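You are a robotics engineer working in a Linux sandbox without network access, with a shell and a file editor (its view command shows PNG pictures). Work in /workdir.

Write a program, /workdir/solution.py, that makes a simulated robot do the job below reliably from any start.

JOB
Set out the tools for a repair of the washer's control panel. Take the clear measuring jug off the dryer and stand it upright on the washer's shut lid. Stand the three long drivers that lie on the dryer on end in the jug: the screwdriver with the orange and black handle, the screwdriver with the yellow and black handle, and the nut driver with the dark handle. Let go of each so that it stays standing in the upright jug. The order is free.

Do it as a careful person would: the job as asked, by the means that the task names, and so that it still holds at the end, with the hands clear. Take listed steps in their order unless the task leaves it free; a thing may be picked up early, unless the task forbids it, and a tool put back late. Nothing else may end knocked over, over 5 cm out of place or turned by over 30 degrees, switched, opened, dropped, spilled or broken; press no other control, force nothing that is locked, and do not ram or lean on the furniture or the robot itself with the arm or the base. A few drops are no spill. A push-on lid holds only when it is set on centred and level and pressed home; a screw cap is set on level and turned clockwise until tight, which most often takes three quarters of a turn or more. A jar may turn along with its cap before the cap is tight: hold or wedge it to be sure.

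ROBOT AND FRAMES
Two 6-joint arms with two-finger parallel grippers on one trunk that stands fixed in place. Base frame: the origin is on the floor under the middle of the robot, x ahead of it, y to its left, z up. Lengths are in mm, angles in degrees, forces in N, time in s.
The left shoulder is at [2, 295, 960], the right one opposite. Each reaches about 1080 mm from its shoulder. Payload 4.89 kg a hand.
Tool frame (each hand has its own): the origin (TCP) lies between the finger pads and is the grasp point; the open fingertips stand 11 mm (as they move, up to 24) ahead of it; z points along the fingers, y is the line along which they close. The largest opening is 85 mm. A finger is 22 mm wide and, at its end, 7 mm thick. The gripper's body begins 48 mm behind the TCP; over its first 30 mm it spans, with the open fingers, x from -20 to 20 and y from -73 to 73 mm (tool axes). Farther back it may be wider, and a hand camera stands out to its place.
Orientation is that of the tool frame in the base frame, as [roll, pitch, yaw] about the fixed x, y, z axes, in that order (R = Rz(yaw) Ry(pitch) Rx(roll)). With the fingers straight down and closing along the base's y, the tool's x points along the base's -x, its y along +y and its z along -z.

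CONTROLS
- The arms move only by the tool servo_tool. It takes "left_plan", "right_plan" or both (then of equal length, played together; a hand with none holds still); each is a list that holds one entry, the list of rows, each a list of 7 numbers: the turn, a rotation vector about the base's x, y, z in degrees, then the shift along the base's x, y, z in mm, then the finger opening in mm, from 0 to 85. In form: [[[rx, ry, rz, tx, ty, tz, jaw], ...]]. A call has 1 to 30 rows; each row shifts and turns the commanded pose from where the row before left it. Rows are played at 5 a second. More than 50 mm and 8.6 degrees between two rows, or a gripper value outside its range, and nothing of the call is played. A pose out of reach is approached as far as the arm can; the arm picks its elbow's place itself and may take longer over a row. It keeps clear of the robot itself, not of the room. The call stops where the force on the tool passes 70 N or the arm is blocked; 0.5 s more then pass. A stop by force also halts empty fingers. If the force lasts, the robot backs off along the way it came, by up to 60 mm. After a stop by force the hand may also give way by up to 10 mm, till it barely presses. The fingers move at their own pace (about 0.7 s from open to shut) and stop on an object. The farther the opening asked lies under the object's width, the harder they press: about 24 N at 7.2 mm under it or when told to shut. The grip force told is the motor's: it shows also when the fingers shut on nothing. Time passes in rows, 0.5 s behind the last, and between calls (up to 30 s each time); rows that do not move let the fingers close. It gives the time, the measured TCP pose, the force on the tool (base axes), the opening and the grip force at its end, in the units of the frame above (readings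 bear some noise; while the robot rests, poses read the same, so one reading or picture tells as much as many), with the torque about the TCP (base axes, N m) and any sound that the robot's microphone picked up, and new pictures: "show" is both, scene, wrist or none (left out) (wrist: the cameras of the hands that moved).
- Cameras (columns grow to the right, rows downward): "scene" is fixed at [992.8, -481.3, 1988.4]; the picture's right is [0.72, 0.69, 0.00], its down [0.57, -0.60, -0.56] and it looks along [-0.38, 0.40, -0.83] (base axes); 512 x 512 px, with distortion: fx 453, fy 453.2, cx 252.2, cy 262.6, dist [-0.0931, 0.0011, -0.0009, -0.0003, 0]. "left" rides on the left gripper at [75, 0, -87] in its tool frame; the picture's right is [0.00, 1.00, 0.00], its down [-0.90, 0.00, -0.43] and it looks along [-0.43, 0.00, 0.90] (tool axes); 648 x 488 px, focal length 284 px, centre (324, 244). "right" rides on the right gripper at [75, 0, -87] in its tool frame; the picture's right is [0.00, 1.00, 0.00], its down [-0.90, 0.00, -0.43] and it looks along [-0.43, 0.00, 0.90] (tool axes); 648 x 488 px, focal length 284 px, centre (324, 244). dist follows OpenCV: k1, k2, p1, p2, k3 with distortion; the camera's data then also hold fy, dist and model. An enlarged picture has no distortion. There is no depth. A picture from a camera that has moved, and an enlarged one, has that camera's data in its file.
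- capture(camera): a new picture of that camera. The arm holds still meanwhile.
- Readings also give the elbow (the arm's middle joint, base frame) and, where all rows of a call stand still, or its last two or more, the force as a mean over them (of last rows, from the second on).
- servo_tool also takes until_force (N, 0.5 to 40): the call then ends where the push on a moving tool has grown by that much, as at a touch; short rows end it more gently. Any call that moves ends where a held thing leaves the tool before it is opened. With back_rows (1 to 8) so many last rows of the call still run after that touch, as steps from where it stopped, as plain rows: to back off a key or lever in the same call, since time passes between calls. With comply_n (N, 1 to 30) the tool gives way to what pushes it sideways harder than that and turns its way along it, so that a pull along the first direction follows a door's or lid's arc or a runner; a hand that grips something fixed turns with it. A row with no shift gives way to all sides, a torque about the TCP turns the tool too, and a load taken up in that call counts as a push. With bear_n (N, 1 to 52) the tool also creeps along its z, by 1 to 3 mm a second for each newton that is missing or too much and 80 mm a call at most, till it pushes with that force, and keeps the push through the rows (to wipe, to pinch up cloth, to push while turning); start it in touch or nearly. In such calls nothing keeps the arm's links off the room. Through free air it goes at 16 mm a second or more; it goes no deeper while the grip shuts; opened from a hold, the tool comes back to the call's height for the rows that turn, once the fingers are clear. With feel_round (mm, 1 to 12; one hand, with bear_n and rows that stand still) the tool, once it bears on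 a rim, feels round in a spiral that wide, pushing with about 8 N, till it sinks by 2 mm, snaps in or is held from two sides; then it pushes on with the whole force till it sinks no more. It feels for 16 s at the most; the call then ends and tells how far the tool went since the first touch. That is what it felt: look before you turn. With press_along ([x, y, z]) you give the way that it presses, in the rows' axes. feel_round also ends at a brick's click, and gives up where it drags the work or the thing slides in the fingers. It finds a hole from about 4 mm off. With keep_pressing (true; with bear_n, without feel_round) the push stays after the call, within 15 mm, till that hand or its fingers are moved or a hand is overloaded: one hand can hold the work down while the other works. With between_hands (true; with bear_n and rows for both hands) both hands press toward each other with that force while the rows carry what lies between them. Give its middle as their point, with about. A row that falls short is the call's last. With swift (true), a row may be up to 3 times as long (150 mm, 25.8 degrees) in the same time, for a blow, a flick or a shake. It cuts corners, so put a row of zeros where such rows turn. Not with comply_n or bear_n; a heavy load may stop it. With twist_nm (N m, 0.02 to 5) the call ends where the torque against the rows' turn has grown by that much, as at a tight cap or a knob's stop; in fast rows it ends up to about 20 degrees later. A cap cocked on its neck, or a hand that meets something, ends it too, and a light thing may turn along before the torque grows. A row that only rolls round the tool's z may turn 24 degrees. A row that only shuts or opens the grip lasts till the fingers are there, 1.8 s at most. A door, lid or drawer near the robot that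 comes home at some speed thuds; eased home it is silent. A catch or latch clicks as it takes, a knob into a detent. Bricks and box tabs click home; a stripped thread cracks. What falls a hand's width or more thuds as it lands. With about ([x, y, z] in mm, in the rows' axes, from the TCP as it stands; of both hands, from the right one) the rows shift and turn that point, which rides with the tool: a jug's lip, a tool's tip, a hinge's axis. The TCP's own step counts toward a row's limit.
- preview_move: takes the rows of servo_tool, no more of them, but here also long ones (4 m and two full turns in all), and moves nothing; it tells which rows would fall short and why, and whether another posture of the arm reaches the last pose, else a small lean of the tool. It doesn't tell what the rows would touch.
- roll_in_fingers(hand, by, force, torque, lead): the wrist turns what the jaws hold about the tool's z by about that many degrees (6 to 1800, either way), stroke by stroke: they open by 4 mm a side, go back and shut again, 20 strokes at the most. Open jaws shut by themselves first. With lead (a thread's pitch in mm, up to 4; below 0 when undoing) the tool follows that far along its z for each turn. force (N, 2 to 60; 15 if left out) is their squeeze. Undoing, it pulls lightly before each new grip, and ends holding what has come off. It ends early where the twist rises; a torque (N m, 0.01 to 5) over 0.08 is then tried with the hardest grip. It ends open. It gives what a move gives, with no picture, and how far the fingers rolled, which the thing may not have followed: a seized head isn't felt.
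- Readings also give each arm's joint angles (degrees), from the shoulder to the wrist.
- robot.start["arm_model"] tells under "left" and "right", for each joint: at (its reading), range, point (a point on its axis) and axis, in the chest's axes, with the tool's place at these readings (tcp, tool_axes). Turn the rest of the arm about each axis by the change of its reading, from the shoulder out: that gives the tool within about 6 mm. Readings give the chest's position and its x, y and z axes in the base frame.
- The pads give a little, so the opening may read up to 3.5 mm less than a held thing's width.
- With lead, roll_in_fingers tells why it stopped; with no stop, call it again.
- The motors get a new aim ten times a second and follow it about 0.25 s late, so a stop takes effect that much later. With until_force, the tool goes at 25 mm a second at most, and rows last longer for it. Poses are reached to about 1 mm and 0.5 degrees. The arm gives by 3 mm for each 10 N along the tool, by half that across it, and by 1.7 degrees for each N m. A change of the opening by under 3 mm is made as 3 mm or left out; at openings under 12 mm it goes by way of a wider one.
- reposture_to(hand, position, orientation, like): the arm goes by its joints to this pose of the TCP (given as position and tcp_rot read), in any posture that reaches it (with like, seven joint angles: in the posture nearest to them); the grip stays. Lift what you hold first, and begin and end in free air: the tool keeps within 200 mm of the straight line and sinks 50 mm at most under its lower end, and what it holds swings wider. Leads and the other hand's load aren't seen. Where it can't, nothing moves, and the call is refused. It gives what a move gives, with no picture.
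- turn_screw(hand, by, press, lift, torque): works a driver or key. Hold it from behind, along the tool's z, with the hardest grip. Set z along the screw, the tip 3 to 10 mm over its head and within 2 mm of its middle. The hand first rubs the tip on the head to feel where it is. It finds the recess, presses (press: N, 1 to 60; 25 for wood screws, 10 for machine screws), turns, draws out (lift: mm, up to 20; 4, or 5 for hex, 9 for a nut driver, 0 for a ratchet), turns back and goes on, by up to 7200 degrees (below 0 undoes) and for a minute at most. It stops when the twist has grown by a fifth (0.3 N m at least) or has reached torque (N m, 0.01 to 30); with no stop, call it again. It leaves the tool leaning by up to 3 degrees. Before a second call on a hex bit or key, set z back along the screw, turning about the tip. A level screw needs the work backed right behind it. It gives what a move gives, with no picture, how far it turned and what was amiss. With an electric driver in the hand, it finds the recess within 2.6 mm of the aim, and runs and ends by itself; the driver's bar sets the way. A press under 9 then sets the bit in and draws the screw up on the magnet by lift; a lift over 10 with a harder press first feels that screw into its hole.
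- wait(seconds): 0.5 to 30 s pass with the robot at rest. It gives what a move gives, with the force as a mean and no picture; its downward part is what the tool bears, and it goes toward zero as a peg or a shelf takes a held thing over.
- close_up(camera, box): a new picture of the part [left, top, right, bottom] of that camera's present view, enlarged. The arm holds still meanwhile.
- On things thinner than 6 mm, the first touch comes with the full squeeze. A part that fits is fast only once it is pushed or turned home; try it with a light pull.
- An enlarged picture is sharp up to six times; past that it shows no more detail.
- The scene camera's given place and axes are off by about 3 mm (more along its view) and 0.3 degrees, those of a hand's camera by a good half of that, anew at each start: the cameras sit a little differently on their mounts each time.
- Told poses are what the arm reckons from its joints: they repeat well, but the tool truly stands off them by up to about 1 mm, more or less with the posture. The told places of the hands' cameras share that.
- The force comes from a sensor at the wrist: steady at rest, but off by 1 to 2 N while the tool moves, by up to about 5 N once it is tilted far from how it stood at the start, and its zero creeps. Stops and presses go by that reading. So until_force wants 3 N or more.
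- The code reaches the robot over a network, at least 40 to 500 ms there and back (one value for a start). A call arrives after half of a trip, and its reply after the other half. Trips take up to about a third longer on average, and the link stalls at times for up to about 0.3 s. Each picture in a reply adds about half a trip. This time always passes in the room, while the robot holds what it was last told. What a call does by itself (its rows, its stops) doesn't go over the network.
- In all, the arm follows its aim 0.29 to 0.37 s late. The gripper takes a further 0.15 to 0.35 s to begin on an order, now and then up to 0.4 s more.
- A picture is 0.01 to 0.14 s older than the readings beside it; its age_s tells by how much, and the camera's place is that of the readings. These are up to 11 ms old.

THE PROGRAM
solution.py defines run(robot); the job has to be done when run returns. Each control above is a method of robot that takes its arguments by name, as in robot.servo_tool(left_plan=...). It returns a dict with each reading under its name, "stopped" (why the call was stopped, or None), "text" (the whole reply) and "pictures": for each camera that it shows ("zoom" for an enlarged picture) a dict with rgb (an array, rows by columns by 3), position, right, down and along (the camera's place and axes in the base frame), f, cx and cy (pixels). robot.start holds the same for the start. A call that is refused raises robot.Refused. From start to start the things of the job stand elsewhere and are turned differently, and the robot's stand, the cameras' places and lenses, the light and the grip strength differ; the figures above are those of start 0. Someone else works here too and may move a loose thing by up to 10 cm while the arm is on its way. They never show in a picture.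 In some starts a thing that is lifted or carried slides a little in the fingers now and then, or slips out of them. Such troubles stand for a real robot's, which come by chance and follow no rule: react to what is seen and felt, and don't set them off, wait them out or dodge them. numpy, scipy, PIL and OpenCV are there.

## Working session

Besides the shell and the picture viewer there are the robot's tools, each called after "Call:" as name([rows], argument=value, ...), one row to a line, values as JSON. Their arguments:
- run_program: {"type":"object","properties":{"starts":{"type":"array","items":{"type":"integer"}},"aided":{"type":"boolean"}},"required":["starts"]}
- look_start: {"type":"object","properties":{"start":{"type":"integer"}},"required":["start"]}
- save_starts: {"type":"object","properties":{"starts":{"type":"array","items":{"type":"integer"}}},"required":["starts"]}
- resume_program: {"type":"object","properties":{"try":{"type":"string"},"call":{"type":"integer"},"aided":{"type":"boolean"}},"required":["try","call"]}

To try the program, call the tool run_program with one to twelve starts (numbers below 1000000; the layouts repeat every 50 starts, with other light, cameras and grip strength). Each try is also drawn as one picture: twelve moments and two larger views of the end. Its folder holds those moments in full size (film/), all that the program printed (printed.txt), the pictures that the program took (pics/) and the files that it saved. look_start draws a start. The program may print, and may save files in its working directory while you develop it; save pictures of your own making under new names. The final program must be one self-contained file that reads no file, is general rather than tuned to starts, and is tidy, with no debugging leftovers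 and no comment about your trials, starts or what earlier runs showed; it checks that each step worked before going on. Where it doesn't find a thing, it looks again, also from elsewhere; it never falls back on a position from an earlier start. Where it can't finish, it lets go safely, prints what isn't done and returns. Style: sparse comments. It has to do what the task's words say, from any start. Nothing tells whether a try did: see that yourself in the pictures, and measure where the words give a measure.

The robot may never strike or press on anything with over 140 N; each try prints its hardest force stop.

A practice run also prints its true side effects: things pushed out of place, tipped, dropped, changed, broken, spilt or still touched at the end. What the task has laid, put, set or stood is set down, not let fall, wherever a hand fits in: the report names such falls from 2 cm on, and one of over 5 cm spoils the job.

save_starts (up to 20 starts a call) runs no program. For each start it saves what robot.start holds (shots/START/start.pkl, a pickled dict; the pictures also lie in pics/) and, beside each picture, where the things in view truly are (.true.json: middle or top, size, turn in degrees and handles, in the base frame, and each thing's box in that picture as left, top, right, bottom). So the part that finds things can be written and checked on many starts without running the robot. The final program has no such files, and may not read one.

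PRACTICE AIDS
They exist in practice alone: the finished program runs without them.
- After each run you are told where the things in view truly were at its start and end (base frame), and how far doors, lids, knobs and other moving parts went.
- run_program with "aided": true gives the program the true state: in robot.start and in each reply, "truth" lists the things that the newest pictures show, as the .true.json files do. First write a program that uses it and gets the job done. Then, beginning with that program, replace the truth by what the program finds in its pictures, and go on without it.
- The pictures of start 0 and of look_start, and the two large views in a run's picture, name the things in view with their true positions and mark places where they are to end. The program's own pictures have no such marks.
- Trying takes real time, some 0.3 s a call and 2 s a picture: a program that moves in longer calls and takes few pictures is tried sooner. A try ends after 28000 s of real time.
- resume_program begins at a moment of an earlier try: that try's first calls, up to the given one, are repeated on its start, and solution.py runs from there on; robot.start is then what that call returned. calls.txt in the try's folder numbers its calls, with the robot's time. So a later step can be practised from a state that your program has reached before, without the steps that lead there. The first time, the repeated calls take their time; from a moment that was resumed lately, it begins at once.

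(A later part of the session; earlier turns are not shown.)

Call:
run_program(starts=[58,108,111,114,117,118,119,120,126,127,128,129], aided=true)

```text
start 58: the program ran to its end; ended at 284 s after 127 calls; force stops 0; side effects: none; picture: runs/016_start58/film.png
truly, at the start (base frame, mm): measuring jug middle [886.0, -69.0, 1044.0], turned -4.0 degrees; washer lid middle [683.0, 399.0, 985.0], turned to -0.0 degrees (shut 0.0, open 104.0); cross screwdriver middle [847.0, -177.0, 987.0], turned -178.0 degrees; flat screwdriver middle [598.0, -245.0, 987.0], turned 79.0 degrees; nut driver middle [537.0, -530.0, 987.0], turned 98.0 degrees
truly, at the end (base frame, mm): measuring jug middle [629.0, 271.0, 1064.0], turned 18.0 degrees; washer lid middle [683.0, 399.0, 985.0], turned to -0.0 degrees (shut 0.0, open 104.0); cross screwdriver middle [594.0, 279.0, 1093.0], turned -62.0 degrees; flat screwdriver middle [642.0, 267.0, 1099.0], turned 163.0 degrees; nut driver middle [582.0, 250.0, 1103.0], turned -30.0 degrees
truly, parts that move: washer lid turns from 0 (shut) to 104 (open) degrees: -0 at the start, -0 to -0 on the way, -0 at the end; dryer heat dial turns from 0 (shut) to 120 (open) degrees: 0 at the start, 0 to 0 on the way, 0 at the end; dryer wrinkle care dial turns from 0 (shut) to 60 (open) degrees: 0 at the start, 0 to 0 on the way, 0 at the end; washer start button slides from 0 (shut) to 5 (open) mm: -0 at the start, -0 to -0 on the way, -0 at the end; dryer timer dial turns from 0 (shut) to 180 (open) degrees: -0 at the start, -0 to -0 on the way, -0 at the end; dryer start button slides from 0 (shut) to 5 (open) mm: -0 at the start, -0 to -0 on the way, -0 at the end; washer cycle dial turns from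 0 (shut) to 250 (open) degrees: -0 at the start, -0 to -0 on the way, -0 at the end; dryer drum turns from 0 (shut) to 360 (open) degrees: 0 at the start, 0 to 0 on the way, 0 at the end
The jug stands on the washer's lid with the three drivers standing in it.

start 108: the program ran to its end; ended at 342 s after 162 calls; force stops 0; side effects: none; picture: runs/016_start108/film.png
truly, at the start (base frame, mm): measuring jug middle [886.0, -69.0, 1044.0], turned -4.0 degrees; washer lid middle [683.0, 399.0, 985.0], turned to -0.0 degrees (shut 0.0, open 104.0); cross screwdriver middle [847.0, -177.0, 987.0], turned -178.0 degrees; flat screwdriver middle [598.0, -245.0, 987.0], turned 79.0 degrees; nut driver middle [537.0, -530.0, 987.0], turned 98.0 degrees
truly, at the end (base frame, mm): measuring jug middle [635.0, 265.0, 1064.0], turned 10.0 degrees; washer lid middle [683.0, 399.0, 985.0], turned to -0.0 degrees (shut 0.0, open 104.0); cross screwdriver middle [597.0, 276.0, 1094.0], turned -64.0 degrees; flat screwdriver middle [642.0, 257.0, 1096.0], turned 153.0 degrees; nut driver middle [622.0, 229.0, 1106.0], turned 50.0 degrees
truly, parts that move: washer lid turns from 0 (shut) to 104 (open) degrees: -0 at the start, -0 to -0 on the way, -0 at the end; dryer heat dial turns from 0 (shut) to 120 (open) degrees: 0 at the start, 0 to 0 on the way, 0 at the end; dryer wrinkle care dial turns from 0 (shut) to 60 (open) degrees: 0 at the start, 0 to 0 on the way, 0 at the end; washer start button slides from 0 (shut) to 5 (open) mm: -0 at the start, -0 to -0 on the way, -0 at the end; dryer timer dial turns from 0 (shut) to 180 (open) degrees: -0 at the start, -0 to -0 on the way, -0 at the end; dryer start button slides from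 0 (shut) to 5 (open) mm: -0 at the start, -0 to -0 on the way, -0 at the end; washer cycle dial turns from 0 (shut) to 250 (open) degrees: 0 at the start, 0 to 0 on the way, 0 at the end; dryer drum turns from 0 (shut) to 360 (open) degrees: 0 at the start, 0 to 0 on the way, 0 at the end
measuring jug: it is not where it was
orange screwdriver: it slipped out of the fingers
nut driver: it slipped out of the fingers
nut driver: it slipped out of the fingers
The jug stands on the washer's lid with the three drivers standing in it.

start 111: the program ran to its end; ended at 279 s after 120 calls; force stops 0; side effects: none; picture: runs/016_start111/film.png
truly, at the start (base frame, mm): measuring jug middle [890.0, -365.0, 1044.0], turned 95.0 degrees; washer lid middle [683.0, 349.0, 985.0], turned to -0.0 degrees (shut 0.0, open 104.0); cross screwdriver middle [690.0, -244.0, 987.0], turned -90.0 degrees; flat screwdriver middle [621.0, -440.0, 987.0], turned 92.0 degrees; nut driver middle [501.0, -282.0, 987.0], turned 68.0 degrees
truly, at the end (base frame, mm): measuring jug middle [653.0, 261.0, 1064.0], turned 60.0 degrees; washer lid middle [683.0, 349.0, 985.0], turned to -0.0 degrees (shut 0.0, open 104.0); cross screwdriver middle [625.0, 265.0, 1094.0], turned -66.0 degrees; flat screwdriver middle [671.0, 250.0, 1099.0], turned 165.0 degrees; nut driver middle [642.0, 215.0, 1101.0], turned 53.0 degrees
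truly, parts that move: washer lid turns from 0 (shut) to 104 (open) degrees: -0 at the start, -0 to -0 on the way, -0 at the end; dryer timer dial turns from 0 (shut) to 180 (open) degrees: -0 at the start, -0 to -0 on the way, -0 at the end; dryer start button slides from 0 (shut) to 5 (open) mm: -0 at the start, -0 to -0 on the way, -0 at the end; dryer wrinkle care dial turns from 0 (shut) to 60 (open) degrees: 0 at the start, 0 to 0 on the way, 0 at the end; dryer heat dial turns from 0 (shut) to 120 (open) degrees: 0 at the start, 0 to 0 on the way, 0 at the end; cold supply valve turns from 0 (shut) to 270 (open) degrees: 270 at the start, 270 to 270 on the way, 270 at the end; washer start button slides from 0 (shut) to 5 (open) mm: -0 at the start, -0 to -0 on the way, -0 at the end; washer cycle dial turns from 0 (shut) to 250 (open) degrees: 0 at the start, 0 to 0 on the way, 0 at the end
orange screwdriver: it is not where it was
The jug stands on the washer's lid with the three drivers standing in it.

start 114: the program ran to its end; ended at 230 s after 109 calls; force stops 0; side effects: none; picture: runs/016_start114/film.png
truly, at the start (base frame, mm): measuring jug middle [865.0, -183.0, 1044.0], turned -25.0 degrees; washer lid middle [683.0, 549.0, 985.0], turned to -0.0 degrees (shut 0.0, open 104.0); cross screwdriver middle [707.0, -89.0, 987.0], turned 88.0 degrees; flat screwdriver middle [542.0, 67.0, 987.0], turned -46.0 degrees; nut driver middle [538.0, -371.0, 985.0], turned 157.0 degrees
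truly, at the end (base frame, mm): measuring jug middle [623.0, 384.0, 1064.0], turned 45.0 degrees; washer lid middle [683.0, 549.0, 985.0], turned to -0.0 degrees (shut 0.0, open 104.0); cross screwdriver middle [631.0, 355.0, 1093.0], turned 139.0 degrees; flat screwdriver middle [588.0, 363.0, 1095.0], turned -48.0 degrees; nut driver middle [595.0, 341.0, 1101.0], turned 22.0 degrees
truly, parts that move: washer lid turns from 0 (shut) to 104 (open) degrees: -0 at the start, -0 to -0 on the way, -0 at the end; dryer timer dial turns from 0 (shut) to 180 (open) degrees: -0 at the start, -0 to -0 on the way, -0 at the end; dryer wrinkle care dial turns from 0 (shut) to 60 (open) degrees: 0 at the start, 0 to 0 on the way, 0 at the end; dryer start button slides from 0 (shut) to 5 (open) mm: -0 at the start, -0 to -0 on the way, -0 at the end; dryer heat dial turns from 0 (shut) to 120 (open) degrees: 0 at the start, 0 to 0 on the way, 0 at the end; washer start button slides from 0 (shut) to 5 (open) mm: -0 at the start, -0 to -0 on the way, -0 at the end; washer cycle dial turns from 0 (shut) to 250 (open) degrees: 0 at the start, 0 to 0 on the way, 0 at the end; dryer drum turns from 0 (shut) to 360 (open) degrees: 0 at the start, 0 to 0 on the way, 0 at the end
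measuring jug: it is not where it was
The jug stands on the washer's lid with the three drivers standing in it.

start 117: the program ran to its end; ended at 259 s after 115 calls; force stops 0; side effects: none; picture: runs/016_start117/film.png
truly, at the start (base frame, mm): measuring jug middle [937.0, -485.0, 1044.0], turned 92.0 degrees; washer lid middle [733.0, 399.0, 985.0], turned to -0.0 degrees (shut 0.0, open 104.0); cross screwdriver middle [826.0, -103.0, 987.0], turned -48.0 degrees; flat screwdriver middle [694.0, -359.0, 987.0], turned 79.0 degrees; nut driver middle [559.0, -426.0, 987.0], turned -111.0 degrees
truly, at the end (base frame, mm): measuring jug middle [636.0, 221.0, 1064.0], turned -156.0 degrees; washer lid middle [733.0, 399.0, 985.0], turned to -0.0 degrees (shut 0.0, open 104.0); cross screwdriver middle [636.0, 245.0, 1094.0], turned -80.0 degrees; flat screwdriver middle [675.0, 226.0, 1099.0], turned 159.0 degrees; nut driver middle [648.0, 192.0, 1104.0], turned 57.0 degrees
truly, parts that move: washer lid turns from 0 (shut) to 104 (open) degrees: -0 at the start, -0 to -0 on the way, -0 at the end; dryer start button slides from 0 (shut) to 5 (open) mm: -0 at the start, -0 to -0 on the way, -0 at the end; dryer timer dial turns from 0 (shut) to 180 (open) degrees: -0 at the start, -0 to -0 on the way, -0 at the end; dryer wrinkle care dial turns from 0 (shut) to 60 (open) degrees: 0 at the start, 0 to 0 on the way, 0 at the end; cold supply valve turns from 0 (shut) to 270 (open) degrees: 270 at the start, 270 to 270 on the way, 270 at the end; dryer heat dial turns from 0 (shut) to 120 (open) degrees: 0 at the start, 0 to 0 on the way, 0 at the end; washer start button slides from 0 (shut) to 5 (open) mm: -0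 at the start, -0 to -0 on the way, -0 at the end; washer cycle dial turns from 0 (shut) to 250 (open) degrees: 0 at the start, 0 to 0 on the way, 0 at the end
orange screwdriver: it slipped out of the fingers
The jug stands on the washer's lid with the three drivers standing in it.

start 118: the program ran to its end; ended at 329 s after 124 calls; force stops 0; side effects: none; picture: runs/016_start118/film.png
truly, at the start (base frame, mm): measuring jug middle [937.0, -271.0, 1044.0], turned -117.0 degrees; washer lid middle [733.0, 399.0, 985.0], turned to -0.0 degrees (shut 0.0, open 104.0); cross screwdriver middle [757.0, -174.0, 987.0], turned -93.0 degrees; flat screwdriver middle [660.0, -95.0, 987.0], turned -90.0 degrees; nut driver middle [548.0, -113.0, 987.0], turned 74.0 degrees
truly, at the end (base frame, mm): measuring jug middle [662.0, 215.0, 1064.0], turned -120.0 degrees; washer lid middle [733.0, 399.0, 985.0], turned to -0.0 degrees (shut 0.0, open 104.0); cross screwdriver middle [651.0, 246.0, 1095.0], turned -65.0 degrees; flat screwdriver middle [693.0, 219.0, 1096.0], turned 138.0 degrees; nut driver middle [639.0, 212.0, 1105.0], turned -16.0 degrees
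truly, parts that move: washer lid turns from 0 (shut) to 104 (open) degrees: -0 at the start, -0 to -0 on the way, -0 at the end; dryer timer dial turns from 0 (shut) to 180 (open) degrees: -0 at the start, -0 to -0 on the way, -0 at the end; dryer wrinkle care dial turns from 0 (shut) to 60 (open) degrees: 0 at the start, 0 to 0 on the way, 0 at the end; dryer heat dial turns from 0 (shut) to 120 (open) degrees: 0 at the start, 0 to 0 on the way, 0 at the end; dryer start button slides from 0 (shut) to 5 (open) mm: -0 at the start, -0 to -0 on the way, -0 at the end; washer start button slides from 0 (shut) to 5 (open) mm: -0 at the start, -0 to -0 on the way, -0 at the end; washer cycle dial turns from 0 (shut) to 250 (open) degrees: 0 at the start, 0 to 0 on the way, 0 at the end; dryer drum turns from 0 (shut) to 360 (open) degrees: 0 at the start, 0 to 0 on the way, 0 at the end
The jug stands on the washer's lid with the three drivers standing in it.

start 119: the program ran to its end; ended at 275 s after 125 calls; force stops 0; side effects: none; picture: runs/016_start119/film.png
truly, at the start (base frame, mm): measuring jug middle [876.0, -174.0, 1044.0], turned -57.0 degrees; washer lid middle [683.0, 549.0, 985.0], turned to -0.0 degrees (shut 0.0, open 104.0); cross screwdriver middle [690.0, -65.0, 987.0], turned -90.0 degrees; flat screwdriver middle [513.0, 47.0, 987.0], turned -101.0 degrees; nut driver middle [538.0, -313.0, 987.0], turned 152.0 degrees
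truly, at the end (base frame, mm): measuring jug middle [620.0, 385.0, 1064.0], turned 48.0 degrees; washer lid middle [683.0, 549.0, 985.0], turned to -0.0 degrees (shut 0.0, open 104.0); cross screwdriver middle [626.0, 355.0, 1093.0], turned 140.0 degrees; flat screwdriver middle [582.0, 373.0, 1098.0], turned -50.0 degrees; nut driver middle [594.0, 340.0, 1100.0], turned 25.0 degrees
truly, parts that move: washer lid turns from 0 (shut) to 104 (open) degrees: -0 at the start, -0 to -0 on the way, -0 at the end; dryer timer dial turns from 0 (shut) to 180 (open) degrees: -0 at the start, -0 to -0 on the way, -0 at the end; dryer wrinkle care dial turns from 0 (shut) to 60 (open) degrees: 0 at the start, 0 to 0 on the way, 0 at the end; dryer start button slides from 0 (shut) to 5 (open) mm: -0 at the start, -0 to -0 on the way, -0 at the end; dryer heat dial turns from 0 (shut) to 120 (open) degrees: 0 at the start, 0 to 0 on the way, 0 at the end; washer start button slides from 0 (shut) to 5 (open) mm: -0 at the start, -0 to -0 on the way, -0 at the end; washer cycle dial turns from 0 (shut) to 250 (open) degrees: 0 at the start, 0 to 0 on the way, 0 at the end; dryer drum turns from 0 (shut) to 360 (open) degrees: 0 at the start, 0 to 0 on the way, 0 at the end
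The jug stands on the washer's lid with the three drivers standing in it.

start 120: the program ran to its end; ended at 219 s after 99 calls; force stops 0; side effects: none; picture: runs/016_start120/film.png
truly, at the start (base frame, mm): measuring jug middle [844.0, -393.0, 1044.0], turned -86.0 degrees; washer lid middle [683.0, 299.0, 985.0], turned to -0.0 degrees (shut 0.0, open 104.0); cross screwdriver middle [779.0, -117.0, 987.0], turned -3.0 degrees; flat screwdriver middle [517.0, -249.0, 987.0], turned -119.0 degrees; nut driver middle [635.0, -653.0, 987.0], turned -109.0 degrees
truly, at the end (base frame, mm): measuring jug middle [649.0, 222.0, 1064.0], turned -125.0 degrees; washer lid middle [683.0, 299.0, 985.0], turned to -0.0 degrees (shut 0.0, open 104.0); cross screwdriver middle [637.0, 249.0, 1094.0], turned -67.0 degrees; flat screwdriver middle [682.0, 233.0, 1098.0], turned 157.0 degrees; nut driver middle [654.0, 199.0, 1104.0], turned 52.0 degrees
truly, parts that move: washer lid turns from 0 (shut) to 104 (open) degrees: -0 at the start, -0 to -0 on the way, -0 at the end; dryer timer dial turns from 0 (shut) to 180 (open) degrees: -0 at the start, -0 to -0 on the way, -0 at the end; dryer wrinkle care dial turns from 0 (shut) to 60 (open) degrees: 0 at the start, 0 to 0 on the way, 0 at the end; dryer start button slides from 0 (shut) to 5 (open) mm: -0 at the start, -0 to -0 on the way, -0 at the end; dryer heat dial turns from 0 (shut) to 120 (open) degrees: 0 at the start, 0 to 0 on the way, 0 at the end; washer start button slides from 0 (shut) to 5 (open) mm: -0 at the start, -0 to -0 on the way, -0 at the end; washer cycle dial turns from 0 (shut) to 250 (open) degrees: 0 at the start, 0 to 0 on the way, 0 at the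 end; washer temperature dial turns from 0 (shut) to 120 (open) degrees: 0 at the start, 0 to 0 on the way, 0 at the end
The jug stands on the washer's lid with the three drivers standing in it.

start 126: the program ran to its end; ended at 295 s after 128 calls; force stops 0; side effects: none; picture: runs/016_start126/film.png
truly, at the start (base frame, mm): measuring jug middle [939.0, -207.0, 1044.0], turned 82.0 degrees; washer lid middle [733.0, 299.0, 985.0], turned to -0.0 degrees (shut 0.0, open 104.0); cross screwdriver middle [646.0, -190.0, 987.0], turned -178.0 degrees; flat screwdriver middle [796.0, -580.0, 987.0], turned 2.0 degrees; nut driver middle [599.0, -477.0, 987.0], turned 106.0 degrees
truly, at the end (base frame, mm): measuring jug middle [693.0, 204.0, 1064.0], turned 56.0 degrees; washer lid middle [733.0, 299.0, 985.0], turned to -0.0 degrees (shut 0.0, open 104.0); cross screwdriver middle [677.0, 211.0, 1093.0], turned -81.0 degrees; flat screwdriver middle [662.0, 191.0, 1096.0], turned -58.0 degrees; nut driver middle [687.0, 170.0, 1097.0], turned 73.0 degrees
truly, parts that move: washer lid turns from 0 (shut) to 104 (open) degrees: -0 at the start, -0 to -0 on the way, -0 at the end; dryer heat dial turns from 0 (shut) to 120 (open) degrees: 0 at the start, 0 to 0 on the way, 0 at the end; dryer wrinkle care dial turns from 0 (shut) to 60 (open) degrees: 0 at the start, 0 to 0 on the way, 0 at the end; dryer timer dial turns from 0 (shut) to 180 (open) degrees: -0 at the start, -0 to -0 on the way, -0 at the end; washer start button slides from 0 (shut) to 5 (open) mm: -0 at the start, -0 to -0 on the way, -0 at the end; dryer start button slides from 0 (shut) to 5 (open) mm: -0 at the start, -0 to -0 on the way, -0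 at the end; washer cycle dial turns from 0 (shut) to 250 (open) degrees: 0 at the start, 0 to 0 on the way, 0 at the end; washer temperature dial turns from 0 (shut) to 120 (open) degrees: 0 at the start, 0 to 0 on the way, 0 at the end
The jug stands on the washer's lid with the three drivers standing in it.

start 127: the program ran to its end; ended at 263 s after 112 calls; force stops 0; side effects: none; picture: runs/016_start127/film.png
truly, at the start (base frame, mm): measuring jug middle [870.0, -258.0, 1044.0], turned 136.0 degrees; washer lid middle [733.0, 349.0, 985.0], turned to -0.0 degrees (shut 0.0, open 104.0); cross screwdriver middle [696.0, -180.0, 987.0], turned -90.0 degrees; flat screwdriver middle [598.0, -271.0, 987.0], turned 84.0 degrees; nut driver middle [536.0, -310.0, 987.0], turned -90.0 degrees
truly, at the end (base frame, mm): measuring jug middle [663.0, 214.0, 1064.0], turned -170.0 degrees; washer lid middle [733.0, 349.0, 985.0], turned to -0.0 degrees (shut 0.0, open 104.0); cross screwdriver middle [664.0, 237.0, 1095.0], turned -81.0 degrees; flat screwdriver middle [702.0, 200.0, 1095.0], turned 123.0 degrees; nut driver middle [660.0, 186.0, 1104.0], turned 26.0 degrees
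truly, parts that move: washer lid turns from 0 (shut) to 104 (open) degrees: -0 at the start, -0 to -0 on the way, -0 at the end; dryer wrinkle care dial turns from 0 (shut) to 60 (open) degrees: 0 at the start, 0 to 0 on the way, 0 at the end; dryer timer dial turns from 0 (shut) to 180 (open) degrees: -0 at the start, -0 to -0 on the way, -0 at the end; dryer heat dial turns from 0 (shut) to 120 (open) degrees: 0 at the start, 0 to 0 on the way, 0 at the end; dryer start button slides from 0 (shut) to 5 (open) mm: -0 at the start, -0 to -0 on the way, -0 at the end; washer start button slides from 0 (shut) to 5 (open) mm: -0 at the start, -0 to -0 on the way, -0 at the end; washer cycle dial turns from 0 (shut) to 250 (open) degrees: 0 at the start, 0 to 0 on the way, 0 at the end; washer temperature dial turns from 0 (shut) to 120 (open) degrees: -0 at the start, -0 to -0 on the way, -0 at the end
yellow screwdriver: it slipped out of the fingers
The jug stands on the washer's lid with the three drivers standing in it.

start 128: the program ran to its end; ended at 255 s after 114 calls; force stops 0; side effects: none; picture: runs/016_start128/film.png
truly, at the start (base frame, mm): measuring jug middle [861.0, -204.0, 1044.0], turned 93.0 degrees; washer lid middle [683.0, 349.0, 985.0], turned to -0.0 degrees (shut 0.0, open 104.0); cross screwdriver middle [569.0, -123.0, 987.0], turned -42.0 degrees; flat screwdriver middle [595.0, -341.0, 987.0], turned 118.0 degrees; nut driver middle [570.0, -571.0, 987.0], turned -25.0 degrees
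truly, at the end (base frame, mm): measuring jug middle [643.0, 260.0, 1064.0], turned 83.0 degrees; washer lid middle [683.0, 349.0, 985.0], turned to -0.0 degrees (shut 0.0, open 104.0); cross screwdriver middle [619.0, 262.0, 1095.0], turned -67.0 degrees; flat screwdriver middle [667.0, 246.0, 1098.0], turned 156.0 degrees; nut driver middle [638.0, 208.0, 1102.0], turned 63.0 degrees
truly, parts that move: washer lid turns from 0 (shut) to 104 (open) degrees: -0 at the start, -0 to -0 on the way, -0 at the end; dryer wrinkle care dial turns from 0 (shut) to 60 (open) degrees: 0 at the start, 0 to 0 on the way, 0 at the end; dryer heat dial turns from 0 (shut) to 120 (open) degrees: 0 at the start, 0 to 0 on the way, 0 at the end; dryer timer dial turns from 0 (shut) to 180 (open) degrees: -0 at the start, -0 to -0 on the way, -0 at the end; washer start button slides from 0 (shut) to 5 (open) mm: -0 at the start, -0 to -0 on the way, -0 at the end; dryer start button slides from 0 (shut) to 5 (open) mm: -0 at the start, -0 to -0 on the way, -0 at the end; washer cycle dial turns from 0 (shut) to 250 (open) degrees: 0 at the start, 0 to 0 on the way, 0 at the end; washer temperature dial turns from 0 (shut) to 120 (open) degrees: 0 at the start, 0 to 0 on the way, 0 at the end
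The jug stands on the washer's lid with the three drivers standing in it.

start 129: the program ran to its end; ended at 252 s after 109 calls; force stops 0; side effects: none; picture: runs/016_start129/film.png
truly, at the start (base frame, mm): measuring jug middle [770.0, -191.0, 1044.0], turned -61.0 degrees; washer lid middle [683.0, 449.0, 985.0], turned to -0.0 degrees (shut 0.0, open 104.0); cross screwdriver middle [778.0, -29.0, 987.0], turned 177.0 degrees; flat screwdriver middle [607.0, -421.0, 987.0], turned -80.0 degrees; nut driver middle [515.0, -251.0, 987.0], turned -87.0 degrees
truly, at the end (base frame, mm): measuring jug middle [623.0, 275.0, 1064.0], turned 3.0 degrees; washer lid middle [683.0, 449.0, 985.0], turned to -0.0 degrees (shut 0.0, open 104.0); cross screwdriver middle [585.0, 284.0, 1092.0], turned -51.0 degrees; flat screwdriver middle [634.0, 276.0, 1099.0], turned 165.0 degrees; nut driver middle [611.0, 238.0, 1105.0], turned 59.0 degrees
truly, parts that move: washer lid turns from 0 (shut) to 104 (open) degrees: -0 at the start, -0 to -0 on the way, -0 at the end; dryer wrinkle care dial turns from 0 (shut) to 60 (open) degrees: 0 at the start, 0 to 0 on the way, 0 at the end; dryer timer dial turns from 0 (shut) to 180 (open) degrees: -0 at the start, -0 to -0 on the way, -0 at the end; dryer heat dial turns from 0 (shut) to 120 (open) degrees: 0 at the start, 0 to 0 on the way, 0 at the end; dryer start button slides from 0 (shut) to 5 (open) mm: -0 at the start, -0 to -0 on the way, -0 at the end; washer start button slides from 0 (shut) to 5 (open) mm: -0 at the start, -0 to -0 on the way, -0 at the end; washer cycle dial turns from 0 (shut) to 250 (open) degrees: 0 at the start, 0 to 0 on the way, 0 at the end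; dryer drum turns from 0 (shut) to 360 (open) degrees: 0 at the start, 0 to 0 on the way, 0 at the end
The jug stands on the washer's lid with the three drivers standing in it.
```

```bash
cd /workdir/dev && cat build.sh && wc -l p*.py && cat p1_core.py
```

```text
#!/bin/sh
cd /workdir/dev
if [ "$1" = dev ]; then cat p1_core.py p2_plan.py p3_vision.py p4_job.py p5_dev.py; else cat p1_core.py p2_plan.py p3_vision.py p4_job.py; fi > ../solution.py
python3 -m py_compile ../solution.py && wc -l ../solution.py
  382 p1_core.py
  372 p2_plan.py
  385 p3_vision.py
  420 p4_job.py
   65 p5_dev.py
   31 p6_drop.py
 1655 total
"""Stand the measuring jug on the washer's lid, then stand the three long drivers in it."""
from collections import Counter
from dataclasses import dataclass, field
from itertools import islice, product

import cv2
import numpy as np
from scipy import ndimage
from scipy.spatial.distance import cdist
from scipy.spatial.transform import Rotation

# Sizes of the things in mm. Plan extents (x0, x1, y0, y1) count from the middle of the lid.
DRYER_Z, LID_Z = 972.0, 992.0
LID = (-195.0, 205.0, -278.0, 278.0)
DRYER = (-232.0, 290.0, -1068.0, -400.0)
WASHER = (-275.0, 251.0, -337.0, 343.0)
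JUG_H, JUG_FOOT, JUG_RIM, JUG_FLOOR, JUG_HANDLE = 145.0, 48.0, 60.0, 4.0, 93.0
LENGTH = {"orange": 204.0, "yellow": 214.0, "dark": 229.0}
HANDLE = {"orange": 100.0, "yellow": 107.0, "dark": 105.0}
RADIUS_AT_RIM = {"orange": 15.5, "yellow": 15.0, "dark": 12.5}
NAME = {"jug": "measuring jug", "orange": "orange screwdriver", "yellow": "yellow screwdriver", "dark": "nut driver"}

UP = np.array([0.0, 0.0, 1.0])
FINGERS_DOWN = np.diag([-1.0, 1.0, -1.0])
ARM_BASE = np.array([60.0, -420.0, 960.0])
UPPER_ARM, FOREARM, WRIST_SIDE, WRIST_LINK, TOOL = 425.0, 392.2, 133.3, 99.7, 242.0
JOINT_LOW = np.array([-100.0, -60.0, 14.0, -55.0, 25.0, -172.0])
JOINT_HIGH = np.array([120.0, 100.0, 150.0, 260.0, 155.0, 172.0])


class Trouble(Exception):
    """A step that did not work out."""


class Stuck(Trouble):
    """A step that is unlikely to work out until something else has changed."""


# ---------------------------------------------------------------- geometry

def unit(v):
    v = np.asarray(v) * 1.0
    return v / np.sqrt(np.einsum("...i,...i", v, v))[..., None]


def turn(axis, degrees):
    return Rotation.from_rotvec(unit(axis) * np.radians(degrees)).as_matrix()


def heading(degrees):
    a = np.radians(degrees)
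    return np.stack([np.cos(a), np.sin(a), np.zeros_like(a)], -1)


def bearing(v):
    return float(np.degrees(np.arctan2(v[1], v[0])))


def wrap(degrees):
    return (degrees + 180.0) % 360.0 - 180.0


def flat(v):
    return float(np.hypot(v[0], v[1]))


def frame(z, x):
    """Axes with z as given and x as near to the given one as can be."""
    z = unit(z)
    x = unit(x - (x @ z) * z)
    return np.stack([x, np.cross(z, x), z], 1)


def aim(azimuth, pitch):
    """Fingers raised by pitch from straight down towards azimuth, the camera behind them."""
    return turn(UP, azimuth) @ turn([0, 1, 0], -pitch) @ FINGERS_DOWN


def segment_distance(points, a, b):
    t = np.clip((points - a) @ (b - a) / ((b - a) @ (b - a)), 0, 1)
    return np.linalg.norm(points - a - t[..., None] * (b - a), axis=-1)


@dataclass
class Pose:
    p: np.ndarray
    R: np.ndarray

    def moved(self, shift):
        return Pose(self.p + shift, self.R)

    def backed(self, mm):
        return self.moved(-mm * self.R[:, 2])

    def turned(self, R, about):
        return Pose(about + R @ (self.p - about), R @ self.R)

    def place(self, local):
        return np.asarray(local) @ self.R.T + self.p

    def local(self, points):
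        return (np.asarray(points) - self.p) @ self.R


def sample(curve, mm=30.0, degrees=6.5):
    """Poses along curve(0..1), no more than one row apart."""
    probe = [curve(t) for t in np.linspace(0, 1, 7)]
    rows = 0.0
    for a, b in zip(probe, probe[1:]):
        angle = np.degrees(np.arccos(np.clip((np.trace(a.R.T @ b.R) - 1) / 2, -1, 1)))
        rows = max(rows, 6 * np.linalg.norm(b.p - a.p) / mm, 6 * angle / degrees)
    n = int(rows) + 1
    return [curve(k / n) for k in range(1, n + 1)]


def line(a, b, mm=30.0, about=np.zeros(3), spin=0.0):
    """From a to b with the tool's point `about` going straight, and `spin` degrees about the vertical."""
    rest = Rotation.from_matrix(turn(UP, -spin) @ b.R @ a.R.T).as_rotvec()
    start, end = a.place(about), b.place(about)

    def curve(t):
        R = turn(UP, spin * t) @ Rotation.from_rotvec(rest * t).as_matrix() @ a.R
        return Pose(start + t * (end - start) - R @ about, R)
    return sample(curve, mm)


# ---------------------------------------------------------------- things

@dataclass
class Jug:
    """Turned by yaw to where its handle points, then tipped about its foot by the rotation `lean`."""
    foot: np.ndarray
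    yaw: float
    lean: np.ndarray = field(default_factory=lambda: np.eye(3))

    @property
    def middle(self):
        return self.foot + JUG_H / 2 * self.lean[:, 2]

    @property
    def fallen(self):
        return self.lean[2, 2] < 1

    def balls(self):
        ring = heading(np.arange(0, 360, 30.0))
        points = [ring * (r - 6) + z * UP for r, z in ((50, 6), (55, 70), (60, 139))]
        points = np.concatenate(points + [heading(self.yaw) * JUG_HANDLE + np.outer([30, 80, 130], UP)])
        return self.foot + points @ self.lean.T, np.full(len(points), 6.0)

    def distance(self, points):
        d = (points - self.foot) @ self.lean
        r, z = np.hypot(d[..., 0], d[..., 1]), d[..., 2]
        wall = JUG_FOOT - 1 + (JUG_RIM - JUG_FOOT) * np.clip(z / JUG_H, 0, 1)
        out = np.hypot(r - wall, np.maximum(z - JUG_H, 0)) - 1.5
        h = heading(self.yaw)
        for (r0, z0), (r1, z1), size in (((60, 131), (JUG_HANDLE, 128), 10), ((JUG_HANDLE, 128), (JUG_HANDLE, 30), 10),
                                         ((-58, 125), (-68, 141), 5)):
            out = np.minimum(out, segment_distance(d, r0 * h + z0 * UP, r1 * h + z1 * UP) - size)
        return out


@dataclass
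class Driver:
    kind: str
    butt: np.ndarray
    axis: np.ndarray

    @classmethod
    def lying(cls, kind, x, y, yaw, top):
        return cls(kind, np.array([x, y, top + 17.5]), unit(heading(yaw) - 0.058 * UP))

    @property
    def tip(self):
        return self.at(LENGTH[self.kind])

    @property
    def middle(self):
        return self.at(50)

    @property
    def yaw(self):
        return bearing(self.axis)

    def at(self, mm):
        return self.butt + np.multiply.outer(mm, self.axis)

    def balls(self):
        handle = np.linspace(16, HANDLE[self.kind] - 13, 5)
        shaft = np.linspace(HANDLE[self.kind] + 4, LENGTH[self.kind] - 4, 14)
        radii = np.r_[16, 16.5, 16, 14, 13, np.full(13, 4.0), 7.0 if self.kind == "dark" else 4.0]
        return self.at(np.r_[handle, shaft]), radii

    def distance(self, points):
        handle = segment_distance(points, self.at(16), self.at(HANDLE[self.kind] - 30)) - 16.5
        neck = segment_distance(points, self.at(16), self.at(HANDLE[self.kind] - 12)) - 13
        return np.minimum(np.minimum(handle, neck), segment_distance(points, self.at(16), self.tip) - 4.5)

    def held_by(self, pose):
        return Driver(self.kind, pose.local(self.butt), self.axis @ pose.R)

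    def placed_by(self, pose):
        return Driver(self.kind, pose.place(self.butt), pose.R @ self.axis)


@dataclass
class Clutter:
    """Another low thing on the dryer, as a rounded bar."""
    a: np.ndarray
    b: np.ndarray
    radius: float

    def distance(self, points):
        level = points * [1, 1, 0] + self.a[2] * UP
        beside = segment_distance(level, self.a, self.b) - self.radius
        above = points[..., 2] - (DRYER_Z + 31)
        return np.hypot(np.maximum(beside, 0), np.maximum(above, 0)) + np.minimum(np.maximum(beside, above), 0)


@dataclass
class Body:
    """An arm with its hand, as balls."""
    centres: np.ndarray
    radii: np.ndarray

    def distance(self, points):
        return (cdist(points.reshape(-1, 3), self.centres) - self.radii).min(1).reshape(points.shape[:-1])


@dataclass
class Machines:
    lid: np.ndarray

    def inside(self, points, extent):
        """How far points lie within a plan extent; negative outside."""
        x, y = points[..., 0] - self.lid[0], points[..., 1] - self.lid[1]
        return np.minimum(np.minimum(x - extent[0], extent[1] - x), np.minimum(y - extent[2], extent[3] - y))

    def top(self, points):
        on = np.maximum(self.inside(points, DRYER), self.inside(points, WASHER)) > 0
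        return np.where(self.inside(points, LID) > 0, LID_Z, np.where(on, DRYER_Z, DRYER_Z - 40))

    def spots(self, step, beyond=0.0):
        """A grid of points on both tops, reaching this far beyond their edges."""
        x, y = np.meshgrid(np.arange(WASHER[0] - beyond, DRYER[1], step), np.arange(DRYER[2] - beyond, WASHER[3] + beyond, step))
        points = self.lid + np.c_[x.ravel(), y.ravel(), 0 * x.ravel()]
        points[:, 2] = np.maximum(self.top(points), DRYER_Z)
        return points[np.maximum(self.inside(points, DRYER), self.inside(points, WASHER)) > -beyond]

    def within(self, point, extent, margin):
        """The nearest point that lies this far inside a plan extent."""
        low, high = self.lid[:2] + extent[::2], self.lid[:2] + extent[1::2]
        return np.r_[np.clip(point[:2], low + margin, high - margin), point[2]]

    def distance(self, points):
        x, y, z = points[..., 0] - self.lid[0], points[..., 1] - self.lid[1], points[..., 2]
        lid = np.hypot(np.minimum(self.inside(points, LID), 0), np.maximum(z - LID_Z, 0))
        foot = np.where(y > WASHER[2] - 30, WASHER[1], DRYER[1])
        knobs = np.clip((z - DRYER_Z - 25) * 0.8, 0, 26)
        panel = np.maximum(0.9 * (foot - x) + 0.43 * (z - DRYER_Z) - knobs, z - 1135)
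        walls = np.minimum(y - DRYER[2] + 380, DRYER[1] + 130 - x)
        return np.minimum(np.minimum(z - DRYER_Z, lid), np.minimum(panel, walls))


def hand_balls(jaw):
    """Balls that cover the hand and its camera, in the tool frame."""
    w, end = jaw / 2, fingertip(jaw)
    balls = [(0, 0, -100, 42), (0, 0, -140, 42), (0, 0, -190, 46), (0, 0, -TOOL, 60), (80, 0, -98, 28), (52, 0, -115, 22)]
    for s in (-1, 1):
        balls += [(x, s * (w + 4), end - back, 4.5) for x in (-7, 7) for back in (4.5, 15, 26, 36)]
        balls += [(0, s * (w + 13), end - 48, 14), (0, s * (w + 17), -55, 17), (0, s * 46, -80, 21), (0, s * 18, -68, 22)]
    balls = np.array(balls, float)
    return balls[:, :3], balls[:, 3]


def fingertip(jaw):
    return 24.0 - 13.0 * (jaw / 85.0) ** 2.4


def clearance(poses, balls, obstacles):
    """The least gap between balls that ride with the tool and any obstacle."""
    points = np.einsum("nij,kj->nki", np.array([q.R for q in poses]), balls[0]) + np.array([q.p for q in poses])[:, None]
    return min([float((o.distance(points) - balls[1]).min()) for o in obstacles], default=np.inf)


# ---------------------------------------------------------------- arms

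class Arm:
    def __init__(self, robot, side, readings):
        self.robot, self.side, self.readings = robot, side, readings
        self.mirror = np.array([1.0, 1.0 if side == "right" else -1.0, 1.0])
        self.base = ARM_BASE * self.mirror
        self.jaw = 85.0

    @property
    def pose(self):
        angles = self.readings[self.side + "_tcp_rot"]
        return Pose(np.array(self.readings[self.side + "_position"], float),
                    Rotation.from_euler("xyz", angles, degrees=True).as_matrix())

    @property
    def width(self):
        return float(self.readings[self.side + "_grip_width"])

    @property
    def body(self):
        points, radii = hand_balls(self.width)
        links = self.solve([self.pose])[1][0]
        return Body(np.r_[self.pose.place(points), links], np.r_[radii, np.full(len(links), 62.0)])

    def solve(self, poses):
        """Joint angles in the elbow-up posture (the elbow straight where out of reach), and points along the wrist and forearm."""
        R = np.array([q.R for q in poses])
        x, z = R[:, :, 0] * self.mirror, R[:, :, 2] * self.mirror
        w = np.array([q.p for q in poses]) * self.mirror - TOOL * z - ARM_BASE
        pan = np.degrees(np.arctan2(w[:, 1], w[:, 0]) - np.arcsin(np.minimum(WRIST_SIDE / np.hypot(w[:, 0], w[:, 1]), 1)))
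        out, side = heading(pan), heading(pan + 90)
        link = unit(np.cross(side, z))
        wrist = w + WRIST_LINK * link
        u, v = (wrist * out).sum(1), wrist[:, 2]
        elbow = np.arccos(np.clip((u * u + v * v - UPPER_ARM ** 2 - FOREARM ** 2) / (2 * UPPER_ARM * FOREARM), -1, 1))
        lift = np.arctan2(u, v) - np.arctan2(FOREARM * np.sin(elbow), UPPER_ARM + FOREARM * np.cos(elbow))
        bend = lift + elbow + np.arctan2(-link[:, 2], -(link * out).sum(1))
        swing = np.arccos((z * side).sum(1))
        roll = np.arctan2((np.cross(link, x) * z).sum(1), (link * x).sum(1))
        joint = UPPER_ARM * (np.sin(lift)[:, None] * out + np.cos(lift)[:, None] * UP)
        end = wrist - WRIST_SIDE * side
        links = np.stack([wrist, end, (wrist + end) / 2, 0.75 * end + 0.25 * joint, (end + joint) / 2], 1)
        return np.c_[pan, np.degrees(np.c_[lift, elbow, bend, swing, roll])], (links + ARM_BASE) * self.mirror

    def forward(self, joints):
        pan, lift, elbow, bend, swing, roll = joints
        out, side = heading(pan), heading(pan + 90)
        up = [turn(side, a) @ UP for a in (lift, lift + elbow)]
        link = turn(side, lift + elbow - bend) @ -out
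        z = turn(link, swing) @ side
        p = UPPER_ARM * up[0] + FOREARM * up[1] + WRIST_SIDE * side - WRIST_LINK * link + TOOL * z + ARM_BASE
        return Pose(p * self.mirror, frame(z * self.mirror, turn(z, roll) @ link * self.mirror))

    def slack(self, poses, obstacles=()):
        """Degrees to the nearest joint limit along a path; negative where the arm can't follow it."""
        joints, links = self.solve(poses)
        if np.abs(np.diff(joints[:, 5])).max(initial=0) > 170:
            return -1.0
        if any(o.distance(links).min() < 70 for o in obstacles):
            return -1.0
        return float(np.minimum(joints - JOINT_LOW, JOINT_HIGH - joints).min())

    def sweep(self, a, b):
        """From a to b by even turns of the joints."""
        qa, qb = self.solve([a, b])[0]
        return sample(lambda t: self.forward(qa + t * (qb - qa)), 42.0, 7.5)

    def guided(self, a, b, about, knots):
        """Like sweep, but the tool's point `about` passes through knots, given as (share of the turn, point)."""
        qa, qb = self.solve([a, b])[0]
        knots = [(0.0, a.place(about))] + knots + [(1.0, b.place(about))]
        path = []
        for (s0, p0), (s1, p1) in zip(knots, knots[1:]):
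            def curve(t):
                R = self.forward(qa + (s0 + t * (s1 - s0)) * (qb - qa)).R
                return Pose(p0 + t * (p1 - p0) - R @ about, R)
            path += sample(curve, 28.0)
        return path

    def play(self, path, jaw=None, **options):
        """Follows the path; returns why it was stopped, or None."""
        self.jaw = self.jaw if jaw is None else float(jaw)
        rows = []
        for a, b in zip([self.pose] + path, path):
            spin, shift = np.degrees(Rotation.from_matrix(b.R @ a.R.T).as_rotvec()), b.p - a.p
            parts = int(max(np.linalg.norm(spin) / 8.4, np.linalg.norm(shift) / 48)) + 1
            rows += [[*spin / parts, *shift / parts, self.jaw]] * parts
        for part in np.array_split(np.round(rows, 3), (len(rows) + 29) // 30):
            reply = self.robot.servo_tool(**{self.side + "_plan": [part.tolist()]}, **options)
            self.readings.update(reply)
            if reply["stopped"]:
                return reply["stopped"]
        return None

    def grip(self, jaw, rows=3):
        self.jaw = float(jaw)
        self.readings.update(self.robot.servo_tool(**{self.side + "_plan": [[[0] * 6 + [self.jaw]] * rows]}))
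```

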